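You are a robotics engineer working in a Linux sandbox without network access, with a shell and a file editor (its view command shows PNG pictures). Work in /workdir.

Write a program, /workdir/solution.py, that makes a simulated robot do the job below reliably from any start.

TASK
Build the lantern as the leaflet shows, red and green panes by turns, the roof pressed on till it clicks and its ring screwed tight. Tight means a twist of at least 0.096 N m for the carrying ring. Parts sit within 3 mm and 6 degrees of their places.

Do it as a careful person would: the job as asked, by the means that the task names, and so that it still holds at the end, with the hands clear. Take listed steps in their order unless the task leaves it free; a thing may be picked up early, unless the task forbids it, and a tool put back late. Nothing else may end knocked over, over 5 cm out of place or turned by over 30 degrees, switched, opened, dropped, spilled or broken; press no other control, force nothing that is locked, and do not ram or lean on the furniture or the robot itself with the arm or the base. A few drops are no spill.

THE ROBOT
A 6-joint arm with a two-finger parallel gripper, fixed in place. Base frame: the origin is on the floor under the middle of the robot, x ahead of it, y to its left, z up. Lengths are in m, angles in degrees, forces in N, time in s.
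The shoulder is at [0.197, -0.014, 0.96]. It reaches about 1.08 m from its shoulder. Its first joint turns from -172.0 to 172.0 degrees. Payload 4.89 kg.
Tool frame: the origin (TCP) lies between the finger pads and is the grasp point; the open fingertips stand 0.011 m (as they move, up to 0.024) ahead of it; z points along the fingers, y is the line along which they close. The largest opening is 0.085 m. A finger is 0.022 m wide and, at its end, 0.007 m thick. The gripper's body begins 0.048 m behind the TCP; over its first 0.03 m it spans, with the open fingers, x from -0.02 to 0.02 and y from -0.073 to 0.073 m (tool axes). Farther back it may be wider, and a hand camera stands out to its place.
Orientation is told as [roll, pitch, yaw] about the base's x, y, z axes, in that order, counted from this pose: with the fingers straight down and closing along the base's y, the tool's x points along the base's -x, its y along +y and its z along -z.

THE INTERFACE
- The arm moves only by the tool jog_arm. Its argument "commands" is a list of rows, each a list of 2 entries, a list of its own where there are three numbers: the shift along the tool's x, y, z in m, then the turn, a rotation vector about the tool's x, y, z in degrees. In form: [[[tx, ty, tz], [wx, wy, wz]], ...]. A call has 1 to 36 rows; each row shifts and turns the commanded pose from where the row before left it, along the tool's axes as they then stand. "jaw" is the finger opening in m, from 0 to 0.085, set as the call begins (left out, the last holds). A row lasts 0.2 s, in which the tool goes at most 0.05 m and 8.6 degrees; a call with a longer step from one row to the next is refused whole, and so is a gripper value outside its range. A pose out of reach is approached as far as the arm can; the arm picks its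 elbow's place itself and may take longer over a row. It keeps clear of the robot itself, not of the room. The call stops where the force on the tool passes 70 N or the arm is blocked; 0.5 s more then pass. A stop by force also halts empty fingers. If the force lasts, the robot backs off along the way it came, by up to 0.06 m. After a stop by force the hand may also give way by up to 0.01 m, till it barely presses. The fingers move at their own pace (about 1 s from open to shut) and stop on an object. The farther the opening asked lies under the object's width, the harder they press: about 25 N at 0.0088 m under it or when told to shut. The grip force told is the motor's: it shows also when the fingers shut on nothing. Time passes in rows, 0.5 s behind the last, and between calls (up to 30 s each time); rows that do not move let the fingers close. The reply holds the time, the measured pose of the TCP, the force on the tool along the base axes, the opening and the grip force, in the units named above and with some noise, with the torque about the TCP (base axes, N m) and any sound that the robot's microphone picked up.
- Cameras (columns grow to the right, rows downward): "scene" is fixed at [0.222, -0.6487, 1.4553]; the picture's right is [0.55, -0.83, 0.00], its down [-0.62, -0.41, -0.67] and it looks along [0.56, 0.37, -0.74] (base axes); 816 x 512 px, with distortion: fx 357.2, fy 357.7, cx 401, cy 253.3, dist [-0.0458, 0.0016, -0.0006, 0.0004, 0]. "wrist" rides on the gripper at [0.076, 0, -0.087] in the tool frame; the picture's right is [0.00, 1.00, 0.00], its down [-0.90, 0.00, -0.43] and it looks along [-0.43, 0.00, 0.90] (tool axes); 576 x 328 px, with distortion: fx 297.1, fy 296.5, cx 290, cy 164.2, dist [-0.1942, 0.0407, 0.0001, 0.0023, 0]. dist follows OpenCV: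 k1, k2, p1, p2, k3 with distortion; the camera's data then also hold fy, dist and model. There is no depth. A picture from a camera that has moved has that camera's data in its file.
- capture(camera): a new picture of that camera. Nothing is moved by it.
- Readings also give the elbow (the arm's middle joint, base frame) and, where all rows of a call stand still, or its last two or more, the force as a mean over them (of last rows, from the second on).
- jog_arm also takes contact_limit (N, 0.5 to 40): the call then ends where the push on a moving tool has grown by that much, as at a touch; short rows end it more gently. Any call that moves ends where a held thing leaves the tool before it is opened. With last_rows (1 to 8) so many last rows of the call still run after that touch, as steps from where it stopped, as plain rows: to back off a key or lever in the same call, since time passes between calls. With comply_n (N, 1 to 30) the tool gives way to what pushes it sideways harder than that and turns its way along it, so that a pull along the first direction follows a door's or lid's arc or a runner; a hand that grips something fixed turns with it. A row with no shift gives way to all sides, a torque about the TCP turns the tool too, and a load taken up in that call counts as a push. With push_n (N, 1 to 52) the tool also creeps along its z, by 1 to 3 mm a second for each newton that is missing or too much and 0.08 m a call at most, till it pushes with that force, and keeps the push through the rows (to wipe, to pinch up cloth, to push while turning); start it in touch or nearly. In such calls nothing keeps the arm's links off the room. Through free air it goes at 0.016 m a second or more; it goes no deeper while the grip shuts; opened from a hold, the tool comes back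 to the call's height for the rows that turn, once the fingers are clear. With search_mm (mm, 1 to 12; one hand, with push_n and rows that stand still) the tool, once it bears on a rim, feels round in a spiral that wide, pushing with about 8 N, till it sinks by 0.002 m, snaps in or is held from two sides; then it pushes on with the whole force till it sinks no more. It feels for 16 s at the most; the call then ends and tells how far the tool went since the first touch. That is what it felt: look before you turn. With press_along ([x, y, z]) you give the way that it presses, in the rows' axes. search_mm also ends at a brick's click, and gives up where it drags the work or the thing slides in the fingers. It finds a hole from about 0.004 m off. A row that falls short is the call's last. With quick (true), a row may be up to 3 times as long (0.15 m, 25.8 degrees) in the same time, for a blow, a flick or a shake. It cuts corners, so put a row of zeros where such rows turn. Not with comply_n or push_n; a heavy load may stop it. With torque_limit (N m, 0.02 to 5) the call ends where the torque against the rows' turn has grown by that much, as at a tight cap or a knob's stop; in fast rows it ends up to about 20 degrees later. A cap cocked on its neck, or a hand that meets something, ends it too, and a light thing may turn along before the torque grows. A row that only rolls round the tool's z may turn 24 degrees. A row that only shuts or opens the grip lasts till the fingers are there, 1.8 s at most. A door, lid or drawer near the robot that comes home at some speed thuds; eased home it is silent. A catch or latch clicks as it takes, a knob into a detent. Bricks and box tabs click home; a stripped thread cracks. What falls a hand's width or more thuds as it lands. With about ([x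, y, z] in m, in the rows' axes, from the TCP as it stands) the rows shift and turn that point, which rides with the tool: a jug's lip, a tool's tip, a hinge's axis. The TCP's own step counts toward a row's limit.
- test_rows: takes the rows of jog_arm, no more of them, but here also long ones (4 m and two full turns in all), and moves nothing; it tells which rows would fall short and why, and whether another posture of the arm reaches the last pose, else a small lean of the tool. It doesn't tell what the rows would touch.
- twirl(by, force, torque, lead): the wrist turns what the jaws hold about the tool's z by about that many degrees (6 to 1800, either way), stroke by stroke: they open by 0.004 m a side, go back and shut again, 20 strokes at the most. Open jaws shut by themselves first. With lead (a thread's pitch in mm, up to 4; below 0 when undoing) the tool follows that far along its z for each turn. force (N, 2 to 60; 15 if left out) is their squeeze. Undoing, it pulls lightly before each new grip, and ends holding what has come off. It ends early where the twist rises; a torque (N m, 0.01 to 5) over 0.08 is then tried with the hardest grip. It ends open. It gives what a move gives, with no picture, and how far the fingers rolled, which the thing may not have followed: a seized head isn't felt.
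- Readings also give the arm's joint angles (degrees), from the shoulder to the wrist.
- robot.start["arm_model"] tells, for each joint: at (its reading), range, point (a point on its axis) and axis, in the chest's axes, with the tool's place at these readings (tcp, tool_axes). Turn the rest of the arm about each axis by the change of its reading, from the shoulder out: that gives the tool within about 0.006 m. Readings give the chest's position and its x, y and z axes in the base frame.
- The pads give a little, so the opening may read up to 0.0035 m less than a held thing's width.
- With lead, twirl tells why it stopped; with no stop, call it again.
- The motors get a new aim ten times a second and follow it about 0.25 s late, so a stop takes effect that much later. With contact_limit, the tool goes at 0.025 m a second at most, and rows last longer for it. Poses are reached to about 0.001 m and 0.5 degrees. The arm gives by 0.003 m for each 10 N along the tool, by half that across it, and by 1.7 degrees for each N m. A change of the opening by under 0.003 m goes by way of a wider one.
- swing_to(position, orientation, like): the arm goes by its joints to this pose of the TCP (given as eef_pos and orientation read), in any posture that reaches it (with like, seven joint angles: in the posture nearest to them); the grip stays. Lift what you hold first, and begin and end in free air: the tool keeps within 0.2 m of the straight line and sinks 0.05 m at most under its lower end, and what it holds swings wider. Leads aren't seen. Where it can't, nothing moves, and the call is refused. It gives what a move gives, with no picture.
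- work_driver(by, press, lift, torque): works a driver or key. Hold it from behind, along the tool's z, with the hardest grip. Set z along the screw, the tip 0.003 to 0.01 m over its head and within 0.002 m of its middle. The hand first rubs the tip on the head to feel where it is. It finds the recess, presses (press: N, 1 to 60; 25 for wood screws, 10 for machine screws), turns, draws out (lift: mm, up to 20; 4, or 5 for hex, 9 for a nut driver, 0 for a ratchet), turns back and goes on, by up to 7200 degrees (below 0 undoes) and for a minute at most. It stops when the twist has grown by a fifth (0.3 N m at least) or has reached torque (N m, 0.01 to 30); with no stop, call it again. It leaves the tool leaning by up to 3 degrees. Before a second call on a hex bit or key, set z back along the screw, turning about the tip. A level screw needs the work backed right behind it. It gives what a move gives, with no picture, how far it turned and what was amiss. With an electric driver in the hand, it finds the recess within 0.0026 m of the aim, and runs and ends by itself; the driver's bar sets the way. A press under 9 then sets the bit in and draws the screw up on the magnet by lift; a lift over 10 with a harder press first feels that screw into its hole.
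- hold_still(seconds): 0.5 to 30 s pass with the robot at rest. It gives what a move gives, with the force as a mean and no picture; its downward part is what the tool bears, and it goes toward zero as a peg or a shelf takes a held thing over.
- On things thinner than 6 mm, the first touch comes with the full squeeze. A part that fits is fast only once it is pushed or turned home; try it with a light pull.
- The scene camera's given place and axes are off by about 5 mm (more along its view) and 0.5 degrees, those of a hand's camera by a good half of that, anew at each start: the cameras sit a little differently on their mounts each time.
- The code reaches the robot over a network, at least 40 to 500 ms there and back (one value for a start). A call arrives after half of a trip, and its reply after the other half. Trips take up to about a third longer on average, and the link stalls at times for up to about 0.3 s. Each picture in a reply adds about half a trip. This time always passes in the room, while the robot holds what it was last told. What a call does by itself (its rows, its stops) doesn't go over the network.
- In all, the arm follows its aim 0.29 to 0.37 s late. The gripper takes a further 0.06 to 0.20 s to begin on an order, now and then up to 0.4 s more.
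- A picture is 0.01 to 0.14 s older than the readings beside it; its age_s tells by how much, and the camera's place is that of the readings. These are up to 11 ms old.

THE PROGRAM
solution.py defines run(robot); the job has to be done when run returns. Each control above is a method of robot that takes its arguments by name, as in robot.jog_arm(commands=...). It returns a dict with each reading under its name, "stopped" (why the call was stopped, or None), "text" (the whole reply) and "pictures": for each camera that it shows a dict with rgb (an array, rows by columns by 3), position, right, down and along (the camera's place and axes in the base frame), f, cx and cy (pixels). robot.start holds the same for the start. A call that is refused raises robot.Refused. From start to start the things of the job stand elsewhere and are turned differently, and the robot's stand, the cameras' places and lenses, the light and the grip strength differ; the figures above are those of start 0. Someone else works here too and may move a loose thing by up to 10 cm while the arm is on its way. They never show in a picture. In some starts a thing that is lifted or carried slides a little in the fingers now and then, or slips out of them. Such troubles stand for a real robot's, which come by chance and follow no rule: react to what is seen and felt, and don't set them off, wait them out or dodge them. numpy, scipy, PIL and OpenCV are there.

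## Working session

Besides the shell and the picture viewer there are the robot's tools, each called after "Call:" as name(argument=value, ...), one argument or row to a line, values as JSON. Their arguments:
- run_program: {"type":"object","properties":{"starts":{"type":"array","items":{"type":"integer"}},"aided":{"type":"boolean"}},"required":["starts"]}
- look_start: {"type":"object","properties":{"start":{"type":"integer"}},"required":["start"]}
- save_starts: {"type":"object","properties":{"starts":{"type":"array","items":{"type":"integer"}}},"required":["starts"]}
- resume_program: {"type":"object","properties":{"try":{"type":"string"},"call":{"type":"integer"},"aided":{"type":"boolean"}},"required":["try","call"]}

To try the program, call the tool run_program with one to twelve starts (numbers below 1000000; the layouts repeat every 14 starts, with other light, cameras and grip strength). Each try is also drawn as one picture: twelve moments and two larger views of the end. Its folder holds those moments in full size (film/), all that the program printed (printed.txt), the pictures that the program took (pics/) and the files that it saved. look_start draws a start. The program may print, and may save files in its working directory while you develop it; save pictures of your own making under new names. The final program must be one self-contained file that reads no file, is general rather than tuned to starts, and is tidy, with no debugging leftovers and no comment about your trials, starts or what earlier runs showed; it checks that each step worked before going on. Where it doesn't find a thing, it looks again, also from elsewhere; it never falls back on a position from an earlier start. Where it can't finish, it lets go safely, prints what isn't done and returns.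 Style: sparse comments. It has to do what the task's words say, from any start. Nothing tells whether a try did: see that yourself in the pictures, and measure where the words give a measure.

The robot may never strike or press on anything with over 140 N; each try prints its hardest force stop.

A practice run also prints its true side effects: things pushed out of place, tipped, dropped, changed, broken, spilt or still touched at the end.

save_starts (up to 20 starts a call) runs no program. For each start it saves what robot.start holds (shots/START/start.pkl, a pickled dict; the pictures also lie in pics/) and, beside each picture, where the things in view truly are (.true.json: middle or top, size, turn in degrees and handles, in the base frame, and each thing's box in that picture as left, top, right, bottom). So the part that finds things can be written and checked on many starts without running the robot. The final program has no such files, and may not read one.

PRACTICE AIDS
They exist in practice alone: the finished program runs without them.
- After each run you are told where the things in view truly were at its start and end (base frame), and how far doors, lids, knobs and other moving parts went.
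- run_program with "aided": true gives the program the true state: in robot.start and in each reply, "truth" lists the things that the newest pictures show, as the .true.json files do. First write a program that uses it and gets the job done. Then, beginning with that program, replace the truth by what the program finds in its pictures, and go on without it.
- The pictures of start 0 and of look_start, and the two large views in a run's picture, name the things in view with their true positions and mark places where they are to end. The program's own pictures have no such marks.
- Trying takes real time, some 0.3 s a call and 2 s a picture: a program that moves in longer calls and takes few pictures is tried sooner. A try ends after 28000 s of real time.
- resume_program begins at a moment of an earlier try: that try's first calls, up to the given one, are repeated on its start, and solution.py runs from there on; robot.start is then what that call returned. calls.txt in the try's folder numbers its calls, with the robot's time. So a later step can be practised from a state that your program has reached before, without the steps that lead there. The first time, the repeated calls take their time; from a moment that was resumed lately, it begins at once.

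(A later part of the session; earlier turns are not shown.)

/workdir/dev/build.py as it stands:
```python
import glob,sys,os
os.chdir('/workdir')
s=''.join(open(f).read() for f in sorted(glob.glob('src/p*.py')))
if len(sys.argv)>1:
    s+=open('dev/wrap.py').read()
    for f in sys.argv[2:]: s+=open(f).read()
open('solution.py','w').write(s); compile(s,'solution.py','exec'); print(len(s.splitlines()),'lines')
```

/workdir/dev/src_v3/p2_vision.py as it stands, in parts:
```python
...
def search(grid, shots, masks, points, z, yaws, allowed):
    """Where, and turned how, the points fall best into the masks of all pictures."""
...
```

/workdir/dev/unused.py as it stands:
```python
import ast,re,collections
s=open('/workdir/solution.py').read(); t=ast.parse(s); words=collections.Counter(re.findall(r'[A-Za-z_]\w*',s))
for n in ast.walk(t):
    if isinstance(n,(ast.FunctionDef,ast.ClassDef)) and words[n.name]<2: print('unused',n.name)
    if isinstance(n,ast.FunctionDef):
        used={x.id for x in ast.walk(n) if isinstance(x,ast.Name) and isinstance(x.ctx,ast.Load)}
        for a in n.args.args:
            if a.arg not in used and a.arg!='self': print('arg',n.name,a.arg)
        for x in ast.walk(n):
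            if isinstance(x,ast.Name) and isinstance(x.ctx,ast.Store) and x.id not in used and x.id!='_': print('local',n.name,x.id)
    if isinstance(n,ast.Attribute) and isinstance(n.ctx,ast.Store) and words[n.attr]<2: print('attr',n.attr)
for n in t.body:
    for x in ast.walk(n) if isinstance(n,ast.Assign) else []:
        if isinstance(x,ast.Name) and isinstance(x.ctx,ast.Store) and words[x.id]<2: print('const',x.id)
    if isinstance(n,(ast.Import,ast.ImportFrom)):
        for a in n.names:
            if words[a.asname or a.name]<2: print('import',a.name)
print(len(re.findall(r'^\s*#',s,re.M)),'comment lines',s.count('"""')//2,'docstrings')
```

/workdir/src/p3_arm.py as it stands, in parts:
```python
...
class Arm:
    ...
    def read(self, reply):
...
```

```bash
cd /workdir && cat > dev/draws.py <<'E'
import re,glob,sys
import numpy as np
for f in sorted(glob.glob(f'/workdir/runs/{sys.argv[1]}*/log.txt')):
    L=open(f).read().split('\n'); print('==',f.split('/')[-2],L[-2][:45])
    for i,l in enumerate(L):
        if re.search('FAIL|Traceback',l): print('  ',l[:110])
        if '>draw_out' not in l: continue
        m=re.search(r'(\w+)@<.* t([\d.]+)>',l); pre=[x for x in L[:i] if ' rest ' in x][-1]; j=next(k for k in range(i,len(L)) if '>find' in L[k] or 'END' in L[k]); post=next((x for x in L[j:] if ' rest ' in x),None)
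        mid=lambda s:np.array(re.search(r'mid\[(.*)\]',s).group(1).split(),float)
        seg=L[i:j]; fe=[x for x in seg if ' feel ' in x]; odd=[re.sub(r'.*\*\* ','',x)[:50] for x in seg if '**' in x]
        g=[x.split()[-1] for x in L[i-1:j+25] if 'grasp' in x and 'DROP' in x]
        f0=re.search(r'-> (\w+) <([^>]*) y.* t([\d.]+)>',fe[0]) if fe else None
        print('  ',l.split()[0],m.group(1),'t'+m.group(2),mid(pre).round(),'->',(mid(post)-mid(pre)).round() if post else None,'t'+re.findall(r' t([\d.]+)> mid',post)[0] if post else '',f0 and f0.groups(),g,odd)
E
python3 dev/draws.py 042
```

```text
== 042_start0 1142.1 #517 END real 654 s, cpu 93 mount [0.3
   87.2 cup t80.0 [ 535. -353.  759.] -> [-42.  31.   0.] t80.0 ('True', '535.2 -352.8 791.9', '0.1') ['True', 'True'] []
   247.9 tea t0.0 [ 370. -588.  757.] -> [ -8. -55.   0.] t0.0 ('True', '369.4 -587.9 780.7', '0.1') ['True', 'True'] []
   369.3 red t90.0 [ 857. -117.  741.] -> [  6. -30.   0.] t90.0 ('True', '857.7 -117.8 766.7', '0.2') ['True', 'True'] []
   520.3 band t90.0 [ 802. -190.  741.] -> [ 10. -57.   0.] t90.0 ('True', '800.2 -191.0 766.7', '0.1') ['True', 'True'] []
   871.4 ring t87.4 [ 671. -202.  749.] -> [-52.  20.  -3.] t79.0 ('False', '658.6 -203.1 773.1', '15.6') ['False', 'True'] []
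== 042_start11 1312.3 #459 END real 733 s, cpu 200 mount [-1
   177.0 cup t80.0 [1062.   36.  759.] -> [-46. -37.   0.] t80.0 ('True', '1062.3 35.8 794.0', '24.0') ['True', 'True'] []
   419.8 tea t0.0 [ 474. -407.  757.] -> [ 32. -10.   0.] t0.0 ('True', '474.2 -406.3 780.8', '0.1') ['True', 'True'] []
   573.4 red t90.0 [ 741. -107.  766.] -> [-27.   6. -25.] t90.0 ('True', '742.4 -107.3 817.1', '0.1') ['True', 'True'] []
   825.9 band t0.0 [ 712. -242.  754.] -> [-52. -20.   0.] t0.0 ('True', '711.5 -242.4 791.9', '0.2') ['True', 'True'] []
   1050.7 ring t79.0 [762. -74. 746.] -> [ 0. -0.  5.] t87.0 None ['False', 'False', 'False', 'False'] []
   1136.2 ring t87.0 [763. -74. 751.] -> [ 0. -1. -5.] t79.0 None ['False', 'False', 'False', 'False', 'False'] []
   1193.2 ring t79.0 [763. -74. 746.] -> [-0.  1.  0.] t79.0 None ['False', 'False', 'False', 'False'] []
   1248.5 ring t79.0 [763. -73. 746.] -> [2. 0. 0.] t79.0 None ['False', 'False'] []
== 042_start13 1146.7 #482 END real 603 s, cpu 71 mount [-1.
   88.9 cup t80.0 [ 580. -464.  760.] -> [14.  6.  0.] t80.0 ('True', '580.2 -463.5 791.8', '0.2') ['True', 'True'] []
   295.3 tea t0.0 [ 594. -379.  757.] -> [ 11. -58.   0.] t0.0 ('True', '593.7 -379.1 780.8', '0.1') ['True', 'True'] []
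   454.6 red t90.0 [ 865. -347.  742.] -> [-49. -20.   0.] t90.0 ('True', '864.4 -346.7 766.7', '0.1') ['True', 'True'] []
   729.5 band t90.0 [924. -26. 742.] -> [ -9. -57.   0.] t90.0 ('True', '924.8 -25.4 766.9', '0.1') ['True', 'True'] []
   896.0 ring t79.0 [ 583. -335.  747.] -> [  8. -45.   0.] t79.0 ('True', '585.7 -334.7 774.6', '8.2') ['True', 'True'] []
== 042_start4 1134.9 #475 END real 617 s, cpu 64 mount [ 2.
   167.1 cup t80.0 [ 503. -579.  760.] -> [-11.  11.   0.] t80.0 ('True', '501.9 -579.0 792.1', '0.1') ['True', 'True'] []
   337.3 tea t0.0 [ 790. -185.  757.] -> [41. 31.  0.] t0.0 ('True', '790.1 -184.7 780.9', '0.1') ['True', 'True'] []
   473.2 red t0.0 [ 783. -176.  771.] -> [ 32.  -8. -30.] t90.0 ('True', '782.9 -176.4 825.7', '0.4') ['True', 'True'] []
   620.7 band t0.0 [ 691. -273.  754.] -> [ -6.   6. -12.] t90.0 ('True', '691.4 -272.8 791.8', '0.1') ['True', 'True'] []
   795.8 ring t0.0 [ 708. -201.  765.] -> [-36.  10. -17.] t79.0 ('True', '708.5 -201.5 812.0', '0.2') ['True', 'True'] []
== 042_start6 1325.3 #610 END real 698 s, cpu 76 mount [ 0.
   114.0 cup t80.0 [ 458. -574.  759.] -> [  4. -60.   0.] t80.0 ('True', '459.3 -573.2 791.9', '0.2') ['True', 'True'] []
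   307.3 tea t0.0 [ 706. -387.  757.] -> [  9. -55.   0.] t0.0 ('True', '707.3 -384.3 781.9', '7.7') ['True', 'True'] []
   430.3 red t79.7 [ 521. -520.  751.] -> [ -7. -17. -10.] t90.0 ('True', '519.9 -519.9 778.3', '0.2') ['True', 'True'] []
   766.3 band t0.0 [ 515. -543.  754.] -> [ -0.  -7. -12.] t90.0 ('True', '516.1 -542.6 791.7', '0.1') ['True', 'True'] []
== 042_start9 1344.2 #578 END real 726 s, cpu 99 mount [-3.
   166.1 cup t80.0 [ 664. -409.  759.] -> [19. 26.  0.] t80.0 ('True', '663.7 -409.3 791.8', '0.3') ['False', 'True'] []
   334.8 tea t0.0 [ 639. -425.  757.] -> [26. 44.  0.] t0.0 ('True', '640.4 -424.9 781.0', '0.1') ['True', 'True'] []
   455.9 red t0.0 [1008.  -27.  771.] -> [  1. -29. -30.] t90.0 ('True', '1010.3 -27.8 827.7', '16.0') ['True', 'False', 'False', 'False'] []
   499.1 red t90.0 [1008.  -57.  741.] -> [-15. -27.   0.] t90.0 ('True', '1010.3 -59.7 769.1', '16.0') ['False', 'False', 'False', 'True'] []
   548.1 red t90.0 [993. -83. 741.] -> [-27. -48.   0.] t90.0 ('True', '995.2 -81.7 768.1', '7.6') ['False', 'True'] []
   782.4 band t0.0 [ 621. -419.  754.] -> [ 13.   3. -12.] t90.0 ('True', '620.8 -417.5 792.0', '0.3') ['True', 'False', 'False', 'True'] []
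   826.7 band t90.0 [ 633. -416.  741.] -> [-45. -38.   0.] t90.0 ('True', '633.0 -415.3 766.8', '0.1') ['False', 'True'] []
   1006.2 ring t79.0 [ 804. -293.  747.] -> [-28. -50.   0.] t79.0 ('True', '804.5 -293.5 779.9', '0.3') ['True', 'True'] []
```

```bash
cd /workdir && python3 dev/build.py && python3 dev/unused.py; awk 'length>120{print FILENAME": "FNR}' solution.py; python3 -c "
import ast;ast.parse(open('/workdir/solution.py').read())"; python3 -m pyflakes solution.py 2>/dev/null | head; grep -n "open(\|pickle\|print(" solution.py; cp solution.py dev/plain_v4.py
```

```text
1831 lines
unused __getitem__
20 comment lines 92 docstrings
solution.py: 1696
1830:        print("Stopped: %s. Not fitted: %s." % (trouble, ", ".join(left)))
```

Call:
run_program(
  starts=[160,161,162,163,164,165,166,167,168,169,170,171],
)

```text
start 160: the program ran to its end; ended at 927 s after 492 calls; force stops 0; side effects: none; picture: runs/043_start160/film.png
truly, at the start (base frame, m): lantern base middle [0.763, -0.296, 0.795], turned -38.0 degrees; red glass pane middle [0.948, 0.0, 0.779], turned -45.0 degrees; red glass pane middle [0.919, -0.028, 0.779], turned -45.0 degrees; green glass pane middle [0.891, -0.057, 0.779], turned -45.0 degrees; red glass pane middle [0.863, -0.085, 0.779], turned -45.0 degrees; green glass pane middle [0.834, -0.113, 0.779], turned -45.0 degrees; green glass pane middle [0.806, -0.141, 0.779], turned -45.0 degrees; pierced band middle [0.566, -0.382, 0.762], turned -45.0 degrees; pierced band middle [0.537, -0.41, 0.762], turned -45.0 degrees; pierced band middle [0.509, -0.438, 0.762], turned -45.0 degrees; pierced band middle [0.481, -0.467, 0.762], turned -45.0 degrees; pierced band middle [0.453, -0.495,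 0.762], turned -45.0 degrees; pierced band middle [0.424, -0.523, 0.762], turned -45.0 degrees; candle cup middle [0.981, -0.288, 0.765], turned -101.0 degrees; tea light middle [0.967, -0.182, 0.748], turned 154.0 degrees; lantern roof middle [0.618, -0.559, 0.777], turned 113.0 degrees
truly, at the end (base frame, m): lantern base middle [0.762, -0.294, 0.795], turned -37.0 degrees; red glass pane middle [0.719, -0.261, 0.789], turned 53.0 degrees; green glass pane middle [0.769, -0.241, 0.789], turned -7.0 degrees; pierced band middle [0.719, -0.261, 0.834], turned 53.0 degrees; pierced band middle [0.769, -0.241, 0.834], turned -7.0 degrees; lantern roof middle [0.762, -0.294, 0.879], turned 143.0 degrees; carrying ring middle [0.762, -0.294, 0.933], turned -30.0 degrees; leaflet middle [0.968, -0.578, 0.873], turned -130.0 degrees

start 161: the program ran to its end; ended at 741 s after 430 calls; force stops 0; side effects: none; picture: runs/043_start161/film.png
truly, at the start (base frame, m): lantern base middle [0.764, -0.259, 0.795], turned -139.0 degrees; red glass pane middle [0.983, 0.035, 0.779], turned -45.0 degrees; red glass pane middle [0.955, 0.007, 0.779], turned -45.0 degrees; green glass pane middle [0.926, -0.021, 0.779], turned -45.0 degrees; red glass pane middle [0.898, -0.05, 0.779], turned -45.0 degrees; green glass pane middle [0.87, -0.078, 0.779], turned -45.0 degrees; green glass pane middle [0.841, -0.106, 0.779], turned -45.0 degrees; pierced band middle [0.601, -0.346, 0.762], turned -45.0 degrees; pierced band middle [0.573, -0.375, 0.762], turned -45.0 degrees; pierced band middle [0.544, -0.403, 0.762], turned -45.0 degrees; pierced band middle [0.516, -0.431, 0.762], turned -45.0 degrees; pierced band middle [0.488, -0.46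, 0.762], turned -45.0 degrees; pierced band middle [0.46, -0.488, 0.762], turned -45.0 degrees; candle cup middle [0.92, -0.24, 0.765], turned -16.0 degrees; tea light middle [1.018, -0.277, 0.748], turned -19.0 degrees; lantern roof middle [0.726, -0.53, 0.777], turned 107.0 degrees
truly, at the end (base frame, m): lantern base middle [0.764, -0.259, 0.795], turned -139.0 degrees; red glass pane middle [0.775, -0.312, 0.789], turned 11.0 degrees; red glass pane middle [0.713, -0.242, 0.789], turned -109.0 degrees; green glass pane middle [0.724, -0.294, 0.789], turned -49.0 degrees; pierced band middle [0.713, -0.242, 0.834], turned -109.0 degrees; pierced band middle [0.724, -0.295, 0.834], turned -49.0 degrees; lantern roof middle [0.764, -0.259, 0.879], turned 101.0 degrees; carrying ring middle [0.763, -0.259, 0.933], turned 156.0 degrees

start 162: the program ran to its end; ended at 889 s after 460 calls; force stops 0; side effects: none; picture: runs/043_start162/film.png
truly, at the start (base frame, m): lantern base middle [0.758, -0.332, 0.795], turned -63.0 degrees; red glass pane middle [0.912, -0.035, 0.779], turned -45.0 degrees; red glass pane middle [0.884, -0.064, 0.779], turned -45.0 degrees; green glass pane middle [0.856, -0.092, 0.779], turned -45.0 degrees; red glass pane middle [0.827, -0.12, 0.779], turned -45.0 degrees; green glass pane middle [0.799, -0.148, 0.779], turned -45.0 degrees; green glass pane middle [0.771, -0.177, 0.779], turned -45.0 degrees; pierced band middle [0.53, -0.417, 0.762], turned -45.0 degrees; pierced band middle [0.502, -0.445, 0.762], turned -45.0 degrees; pierced band middle [0.474, -0.474, 0.762], turned -45.0 degrees; pierced band middle [0.445, -0.502, 0.762], turned -45.0 degrees; pierced band middle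 [0.417, -0.53, 0.762], turned -45.0 degrees; pierced band middle [0.389, -0.559, 0.762], turned -45.0 degrees; candle cup middle [0.914, -0.24, 0.765], turned 131.0 degrees; tea light middle [0.682, -0.23, 0.748], turned 138.0 degrees; lantern roof middle [0.65, -0.507, 0.777], turned -71.0 degrees
truly, at the end (base frame, m): lantern base middle [0.758, -0.332, 0.795], turned -63.0 degrees; red glass pane middle [0.734, -0.284, 0.789], turned 27.0 degrees; green glass pane middle [0.704, -0.329, 0.789], turned -93.0 degrees; green glass pane middle [0.788, -0.287, 0.789], turned -33.0 degrees; pierced band middle [0.734, -0.284, 0.834], turned 27.0 degrees; pierced band middle [0.705, -0.328, 0.834], turned -94.0 degrees; lantern roof middle [0.758, -0.332, 0.879], turned -63.0 degrees; carrying ring middle [0.758, -0.332, 0.933], turned 152.0 degrees; leaflet middle [0.91, -0.632, 0.873], turned -140.0 degrees

start 163: the program ran to its end; ended at 1232 s after 621 calls; force stops 0; side effects: none; picture: runs/043_start163/film.png
truly, at the start (base frame, m): lantern base middle [0.748, -0.218, 0.795], turned 151.0 degrees; red glass pane middle [1.018, 0.071, 0.779], turned -45.0 degrees; red glass pane middle [0.99, 0.042, 0.779], turned -45.0 degrees; green glass pane middle [0.962, 0.014, 0.779], turned -45.0 degrees; red glass pane middle [0.933, -0.014, 0.779], turned -45.0 degrees; green glass pane middle [0.905, -0.042, 0.779], turned -45.0 degrees; green glass pane middle [0.877, -0.071, 0.779], turned -45.0 degrees; pierced band middle [0.636, -0.311, 0.762], turned -45.0 degrees; pierced band middle [0.608, -0.339, 0.762], turned -45.0 degrees; pierced band middle [0.58, -0.368, 0.762], turned -45.0 degrees; pierced band middle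 [0.552, -0.396, 0.762], turned -45.0 degrees; pierced band middle [0.523, -0.424, 0.762], turned -45.0 degrees; pierced band middle [0.495, -0.453, 0.762], turned -45.0 degrees; candle cup middle [0.896, -0.425, 0.765], turned -104.0 degrees; tea light middle [0.911, -0.247, 0.748], turned 19.0 degrees; lantern roof middle [0.711, -0.488, 0.777], turned -150.0 degrees
truly, at the end (base frame, m): lantern base middle [0.748, -0.217, 0.795], turned 151.0 degrees; red glass pane middle [0.749, -0.271, 0.789], turned 1.0 degrees; red glass pane middle [0.701, -0.191, 0.789], turned 61.0 degrees; green glass pane middle [0.702, -0.245, 0.789], turned -59.0 degrees; pierced band middle [0.701, -0.245, 0.834], turned -59.0 degrees; lantern roof middle [0.748, -0.217, 0.879], turned -149.0 degrees; carrying ring middle [0.748, -0.217, 0.933], turned 160.0 degrees

start 164: the program ran to its end; ended at 818 s after 471 calls; force stops 0; side effects: none; picture: runs/043_start164/film.png
truly, at the start (base frame, m): lantern base middle [0.618, -0.238, 0.795], turned -33.0 degrees; red glass pane middle [0.841, -0.035, 0.779], turned -45.0 degrees; red glass pane middle [0.813, -0.064, 0.779], turned -45.0 degrees; green glass pane middle [0.785, -0.092, 0.779], turned -45.0 degrees; red glass pane middle [0.757, -0.12, 0.779], turned -45.0 degrees; green glass pane middle [0.728, -0.148, 0.779], turned -45.0 degrees; green glass pane middle [0.7, -0.177, 0.779], turned -45.0 degrees; pierced band middle [0.46, -0.417, 0.762], turned -45.0 degrees; pierced band middle [0.431, -0.445, 0.762], turned -45.0 degrees; pierced band middle [0.403, -0.474, 0.762], turned -45.0 degrees; pierced band middle [0.375, -0.502, 0.762], turned -45.0 degrees; pierced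 band middle [0.346, -0.53, 0.762], turned -45.0 degrees; pierced band middle [0.318, -0.559, 0.762], turned -45.0 degrees; candle cup middle [0.883, -0.182, 0.765], turned 113.0 degrees; tea light middle [0.802, 0.014, 0.748], turned -141.0 degrees; lantern roof middle [0.598, -0.537, 0.777], turned 167.0 degrees
truly, at the end (base frame, m): lantern base middle [0.603, -0.257, 0.795], turned -41.0 degrees; red glass pane middle [0.563, -0.221, 0.789], turned 49.0 degrees; green glass pane middle [0.613, -0.204, 0.789], turned -11.0 degrees; pierced band middle [0.613, -0.205, 0.834], turned -11.0 degrees; pierced band middle [0.563, -0.221, 0.834], turned 49.0 degrees; lantern roof middle [0.603, -0.257, 0.879], turned -161.0 degrees; carrying ring middle [0.603, -0.257, 0.933], turned -36.0 degrees

start 165: the program ran to its end; ended at 828 s after 403 calls; force stops 0; side effects: none; picture: runs/043_start165/film.png
truly, at the start (base frame, m): lantern base middle [0.807, -0.208, 0.795], turned 92.0 degrees; red glass pane middle [0.912, 0.106, 0.779], turned -45.0 degrees; red glass pane middle [0.884, 0.078, 0.779], turned -45.0 degrees; green glass pane middle [0.856, 0.049, 0.779], turned -45.0 degrees; red glass pane middle [0.827, 0.021, 0.779], turned -45.0 degrees; green glass pane middle [0.799, -0.007, 0.779], turned -45.0 degrees; green glass pane middle [0.771, -0.035, 0.779], turned -45.0 degrees; pierced band middle [0.53, -0.276, 0.762], turned -45.0 degrees; pierced band middle [0.502, -0.304, 0.762], turned -45.0 degrees; pierced band middle [0.474, -0.332, 0.762], turned -45.0 degrees; pierced band middle [0.445, -0.361, 0.762], turned -45.0 degrees; pierced band middle [0.417, -0.389, 0.762], turned -45.0 degrees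; pierced band middle [0.389, -0.417, 0.762], turned -45.0 degrees; candle cup middle [0.659, -0.392, 0.765], turned -144.0 degrees; tea light middle [1.037, 0.06, 0.748], turned 75.0 degrees; lantern roof middle [0.634, -0.598, 0.777], turned 60.0 degrees
truly, at the end (base frame, m): lantern base middle [0.807, -0.208, 0.795], turned 92.0 degrees; red glass pane middle [0.76, -0.183, 0.789], turned 62.0 degrees; green glass pane middle [0.761, -0.237, 0.789], turned -58.0 degrees; green glass pane middle [0.805, -0.155, 0.789], turned 2.0 degrees; pierced band middle [0.804, -0.154, 0.834], turned 3.0 degrees; pierced band middle [0.759, -0.183, 0.834], turned 62.0 degrees; lantern roof middle [0.807, -0.208, 0.879], turned 92.0 degrees; carrying ring middle [0.806, -0.208, 0.933], turned 160.0 degrees; leaflet middle [0.966, -0.384, 0.873], turned -132.0 degrees

start 166: the program ran to its end; ended at 933 s after 459 calls; force stops 0; side effects: none; picture: runs/043_start166/film.png
truly, at the start (base frame, m): lantern base middle [0.75, -0.146, 0.795], turned 3.0 degrees; red glass pane middle [1.018, 0.071, 0.779], turned -45.0 degrees; red glass pane middle [0.99, 0.042, 0.779], turned -45.0 degrees; green glass pane middle [0.962, 0.014, 0.779], turned -45.0 degrees; red glass pane middle [0.933, -0.014, 0.779], turned -45.0 degrees; green glass pane middle [0.905, -0.042, 0.779], turned -45.0 degrees; green glass pane middle [0.877, -0.071, 0.779], turned -45.0 degrees; pierced band middle [0.636, -0.311, 0.762], turned -45.0 degrees; pierced band middle [0.608, -0.339, 0.762], turned -45.0 degrees; pierced band middle [0.58, -0.368, 0.762], turned -45.0 degrees; pierced band middle [0.552, -0.396, 0.762], turned -45.0 degrees; pierced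 band middle [0.523, -0.424, 0.762], turned -45.0 degrees; pierced band middle [0.495, -0.453, 0.762], turned -45.0 degrees; candle cup middle [0.929, -0.266, 0.765], turned 127.0 degrees; tea light middle [0.95, -0.158, 0.748], turned -144.0 degrees; lantern roof middle [0.693, -0.456, 0.777], turned 123.0 degrees
truly, at the end (base frame, m): lantern base middle [0.75, -0.146, 0.795], turned 3.0 degrees; red glass pane middle [0.721, -0.101, 0.789], turned 33.0 degrees; green glass pane middle [0.696, -0.149, 0.789], turned -87.0 degrees; green glass pane middle [0.774, -0.098, 0.789], turned -27.0 degrees; pierced band middle [0.72, -0.101, 0.834], turned 33.0 degrees; pierced band middle [0.774, -0.098, 0.834], turned -27.0 degrees; lantern roof middle [0.75, -0.146, 0.879], turned 123.0 degrees; carrying ring middle [0.75, -0.146, 0.933], turned -21.0 degrees

start 167: the program ran to its end; ended at 789 s after 477 calls; force stops 0; side effects: none; picture: runs/043_start167/film.png
truly, at the start (base frame, m): lantern base middle [0.765, -0.3, 0.795], turned 117.0 degrees; red glass pane middle [0.912, 0.035, 0.779], turned -45.0 degrees; red glass pane middle [0.884, 0.007, 0.779], turned -45.0 degrees; green glass pane middle [0.856, -0.021, 0.779], turned -45.0 degrees; red glass pane middle [0.827, -0.05, 0.779], turned -45.0 degrees; green glass pane middle [0.799, -0.078, 0.779], turned -45.0 degrees; green glass pane middle [0.771, -0.106, 0.779], turned -45.0 degrees; pierced band middle [0.53, -0.346, 0.762], turned -45.0 degrees; pierced band middle [0.502, -0.375, 0.762], turned -45.0 degrees; pierced band middle [0.474, -0.403, 0.762], turned -45.0 degrees; pierced band middle [0.445, -0.431, 0.762], turned -45.0 degrees; pierced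 band middle [0.417, -0.46, 0.762], turned -45.0 degrees; pierced band middle [0.389, -0.488, 0.762], turned -45.0 degrees; candle cup middle [0.91, -0.163, 0.765], turned -86.0 degrees; tea light middle [1.013, 0.057, 0.748], turned 161.0 degrees; lantern roof middle [0.582, -0.582, 0.777], turned 4.0 degrees
truly, at the end (base frame, m): lantern base middle [0.765, -0.3, 0.795], turned 116.0 degrees; red glass pane middle [0.741, -0.252, 0.789], turned 26.0 degrees; green glass pane middle [0.712, -0.297, 0.789], turned -94.0 degrees; green glass pane middle [0.794, -0.255, 0.789], turned -33.0 degrees; pierced band middle [0.741, -0.252, 0.834], turned 27.0 degrees; pierced band middle [0.794, -0.255, 0.834], turned -34.0 degrees; lantern roof middle [0.765, -0.3, 0.879], turned -6.0 degrees; carrying ring middle [0.765, -0.3, 0.933], turned 101.0 degrees; leaflet middle [0.942, -0.612, 0.873], turned -131.0 degrees

start 168: the program ran to its end; ended at 894 s after 466 calls; force stops 0; side effects: none; picture: runs/043_start168/film.png
truly, at the start (base frame, m): lantern base middle [0.681, -0.349, 0.795], turned -113.0 degrees; red glass pane middle [0.841, -0.035, 0.779], turned -45.0 degrees; red glass pane middle [0.813, -0.064, 0.779], turned -45.0 degrees; green glass pane middle [0.785, -0.092, 0.779], turned -45.0 degrees; red glass pane middle [0.757, -0.12, 0.779], turned -45.0 degrees; green glass pane middle [0.728, -0.148, 0.779], turned -45.0 degrees; green glass pane middle [0.7, -0.177, 0.779], turned -45.0 degrees; pierced band middle [0.46, -0.417, 0.762], turned -45.0 degrees; pierced band middle [0.431, -0.445, 0.762], turned -45.0 degrees; pierced band middle [0.403, -0.474, 0.762], turned -45.0 degrees; pierced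 band middle [0.375, -0.502, 0.762], turned -45.0 degrees; pierced band middle [0.346, -0.53, 0.762], turned -45.0 degrees; pierced band middle [0.318, -0.559, 0.762], turned -45.0 degrees; candle cup middle [0.898, -0.125, 0.765], turned -2.0 degrees; tea light middle [0.859, -0.205, 0.748], turned -41.0 degrees; lantern roof middle [0.6, -0.54, 0.777], turned 127.0 degrees
truly, at the end (base frame, m): lantern base middle [0.681, -0.349, 0.795], turned -113.0 degrees; red glass pane middle [0.648, -0.306, 0.789], turned 37.0 degrees; green glass pane middle [0.701, -0.299, 0.789], turned -23.0 degrees; pierced band middle [0.701, -0.299, 0.834], turned -23.0 degrees; pierced band middle [0.649, -0.306, 0.834], turned 37.0 degrees; lantern roof middle [0.681, -0.349, 0.879], turned 127.0 degrees; carrying ring middle [0.68, -0.349, 0.933], turned 143.0 degrees

start 169: the program ran to its end; ended at 907 s after 493 calls; force stops 0; side effects: none; picture: runs/043_start169/film.png
truly, at the start (base frame, m): lantern base middle [0.838, -0.272, 0.795], turned -133.0 degrees; red glass pane middle [0.983, 0.035, 0.779], turned -45.0 degrees; red glass pane middle [0.955, 0.007, 0.779], turned -45.0 degrees; green glass pane middle [0.926, -0.021, 0.779], turned -45.0 degrees; red glass pane middle [0.898, -0.05, 0.779], turned -45.0 degrees; green glass pane middle [0.87, -0.078, 0.779], turned -45.0 degrees; green glass pane middle [0.841, -0.106, 0.779], turned -45.0 degrees; pierced band middle [0.601, -0.346, 0.762], turned -45.0 degrees; pierced band middle [0.573, -0.375, 0.762], turned -45.0 degrees; pierced band middle [0.544, -0.403, 0.762], turned -45.0 degrees; pierced band middle [0.516, -0.431, 0.762], turned -45.0 degrees; pierced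 band middle [0.488, -0.46, 0.762], turned -45.0 degrees; pierced band middle [0.46, -0.488, 0.762], turned -45.0 degrees; candle cup middle [1.008, -0.034, 0.765], turned 44.0 degrees; tea light middle [1.064, -0.084, 0.748], turned -134.0 degrees; lantern roof middle [0.722, -0.455, 0.777], turned 28.0 degrees
truly, at the end (base frame, m): lantern base middle [0.838, -0.272, 0.795], turned -133.0 degrees; red glass pane middle [0.855, -0.324, 0.789], turned 17.0 degrees; red glass pane middle [0.786, -0.26, 0.789], turned -103.0 degrees; green glass pane middle [0.802, -0.312, 0.789], turned -42.0 degrees; pierced band middle [0.802, -0.312, 0.834], turned -43.0 degrees; lantern roof middle [0.838, -0.272, 0.879], turned 47.0 degrees; carrying ring middle [0.839, -0.272, 0.933], turned -24.0 degrees

start 170: the program ran to its end; ended at 922 s after 473 calls; force stops 0; side effects: none; picture: runs/043_start170/film.png
truly, at the start (base frame, m): lantern base middle [0.99, -0.31, 0.795], turned 56.0 degrees; red glass pane middle [0.983, -0.035, 0.779], turned -45.0 degrees; red glass pane middle [0.955, -0.064, 0.779], turned -45.0 degrees; green glass pane middle [0.926, -0.092, 0.779], turned -45.0 degrees; red glass pane middle [0.898, -0.12, 0.779], turned -45.0 degrees; green glass pane middle [0.87, -0.148, 0.779], turned -45.0 degrees; green glass pane middle [0.841, -0.177, 0.779], turned -45.0 degrees; pierced band middle [0.601, -0.417, 0.762], turned -45.0 degrees; pierced band middle [0.573, -0.445, 0.762], turned -45.0 degrees; pierced band middle [0.544, -0.474, 0.762], turned -45.0 degrees; pierced band middle [0.516, -0.502, 0.762], turned -45.0 degrees; pierced band middle [0.488, -0.53, 0.762], turned -45.0 degrees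; pierced band middle [0.46, -0.559, 0.762], turned -45.0 degrees; candle cup middle [0.83, -0.519, 0.765], turned 117.0 degrees; tea light middle [0.833, -0.386, 0.748], turned -167.0 degrees; lantern roof middle [0.66, -0.639, 0.777], turned 98.0 degrees
truly, at the end (base frame, m): lantern base middle [0.803, -0.329, 0.795], turned 20.0 degrees; red glass pane middle [0.761, -0.295, 0.789], turned 50.0 degrees; green glass pane middle [0.812, -0.276, 0.789], turned -10.0 degrees; pierced band middle [0.761, -0.295, 0.834], turned 50.0 degrees; pierced band middle [0.812, -0.276, 0.834], turned -10.0 degrees; lantern roof middle [0.803, -0.329, 0.879], turned 142.0 degrees; carrying ring middle [0.802, -0.329, 0.933], turned 158.0 degrees

start 171: the program ran to its end; ended at 1322 s after 638 calls; force stops 0; side effects: none; picture: runs/043_start171/film.png
truly, at the start (base frame, m): lantern base middle [0.867, -0.318, 0.795], turned 122.0 degrees; red glass pane middle [1.018, 0.0, 0.779], turned -45.0 degrees; red glass pane middle [0.99, -0.028, 0.779], turned -45.0 degrees; green glass pane middle [0.962, -0.057, 0.779], turned -45.0 degrees; red glass pane middle [0.933, -0.085, 0.779], turned -45.0 degrees; green glass pane middle [0.905, -0.113, 0.779], turned -45.0 degrees; green glass pane middle [0.877, -0.141, 0.779], turned -45.0 degrees; pierced band middle [0.636, -0.382, 0.762], turned -45.0 degrees; pierced band middle [0.608, -0.41, 0.762], turned -45.0 degrees; pierced band middle [0.58, -0.438, 0.762], turned -45.0 degrees; pierced band middle [0.552, -0.467, 0.762], turned -45.0 degrees; pierced band middle [0.523, -0.495, 0.762], turned -45.0 degrees; pierced band middle [0.495, -0.523, 0.762], turned -45.0 degrees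; candle cup middle [1.119, -0.122, 0.765], turned 23.0 degrees; tea light middle [0.976, -0.178, 0.748], turned 123.0 degrees; lantern roof middle [0.729, -0.568, 0.777], turned -129.0 degrees
truly, at the end (base frame, m): lantern base middle [0.782, -0.375, 0.795], turned 161.0 degrees; red glass pane middle [0.732, -0.357, 0.789], turned -110.0 degrees; red glass pane middle [0.823, -0.34, 0.789], turned -49.0 degrees; green glass pane middle [0.772, -0.322, 0.789], turned 11.0 degrees; pierced band middle [0.731, -0.358, 0.834], turned -110.0 degrees; pierced band middle [0.772, -0.322, 0.834], turned 11.0 degrees; lantern roof middle [0.782, -0.375, 0.879], turned -140.0 degrees; carrying ring middle [0.782, -0.375, 0.933], turned -90.0 degrees; leaflet middle [1.15, -0.526, 0.873], turned -124.0 degrees
```

```bash
cd /workdir && wc -l solution.py && awk 'length>120{print FILENAME": "FNR": "length}' solution.py && cmp solution.py dev/plain_v4.py && ls runs | tail -15 && ls runs/043_start163 runs/043_start171 | head -40
```

```text
1831 solution.py
solution.py: 1696: 121
042_start4
042_start6
042_start9
043_start160
043_start161
043_start162
043_start163
043_start164
043_start165
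043_start166
043_start167
043_start168
043_start169
043_start170
043_start171
runs/043_start163:
calls.txt
film
film.png
pics
printed.txt
solution.py

runs/043_start171:
calls.txt
film
film.png
pics
printed.txt
solution.py
```

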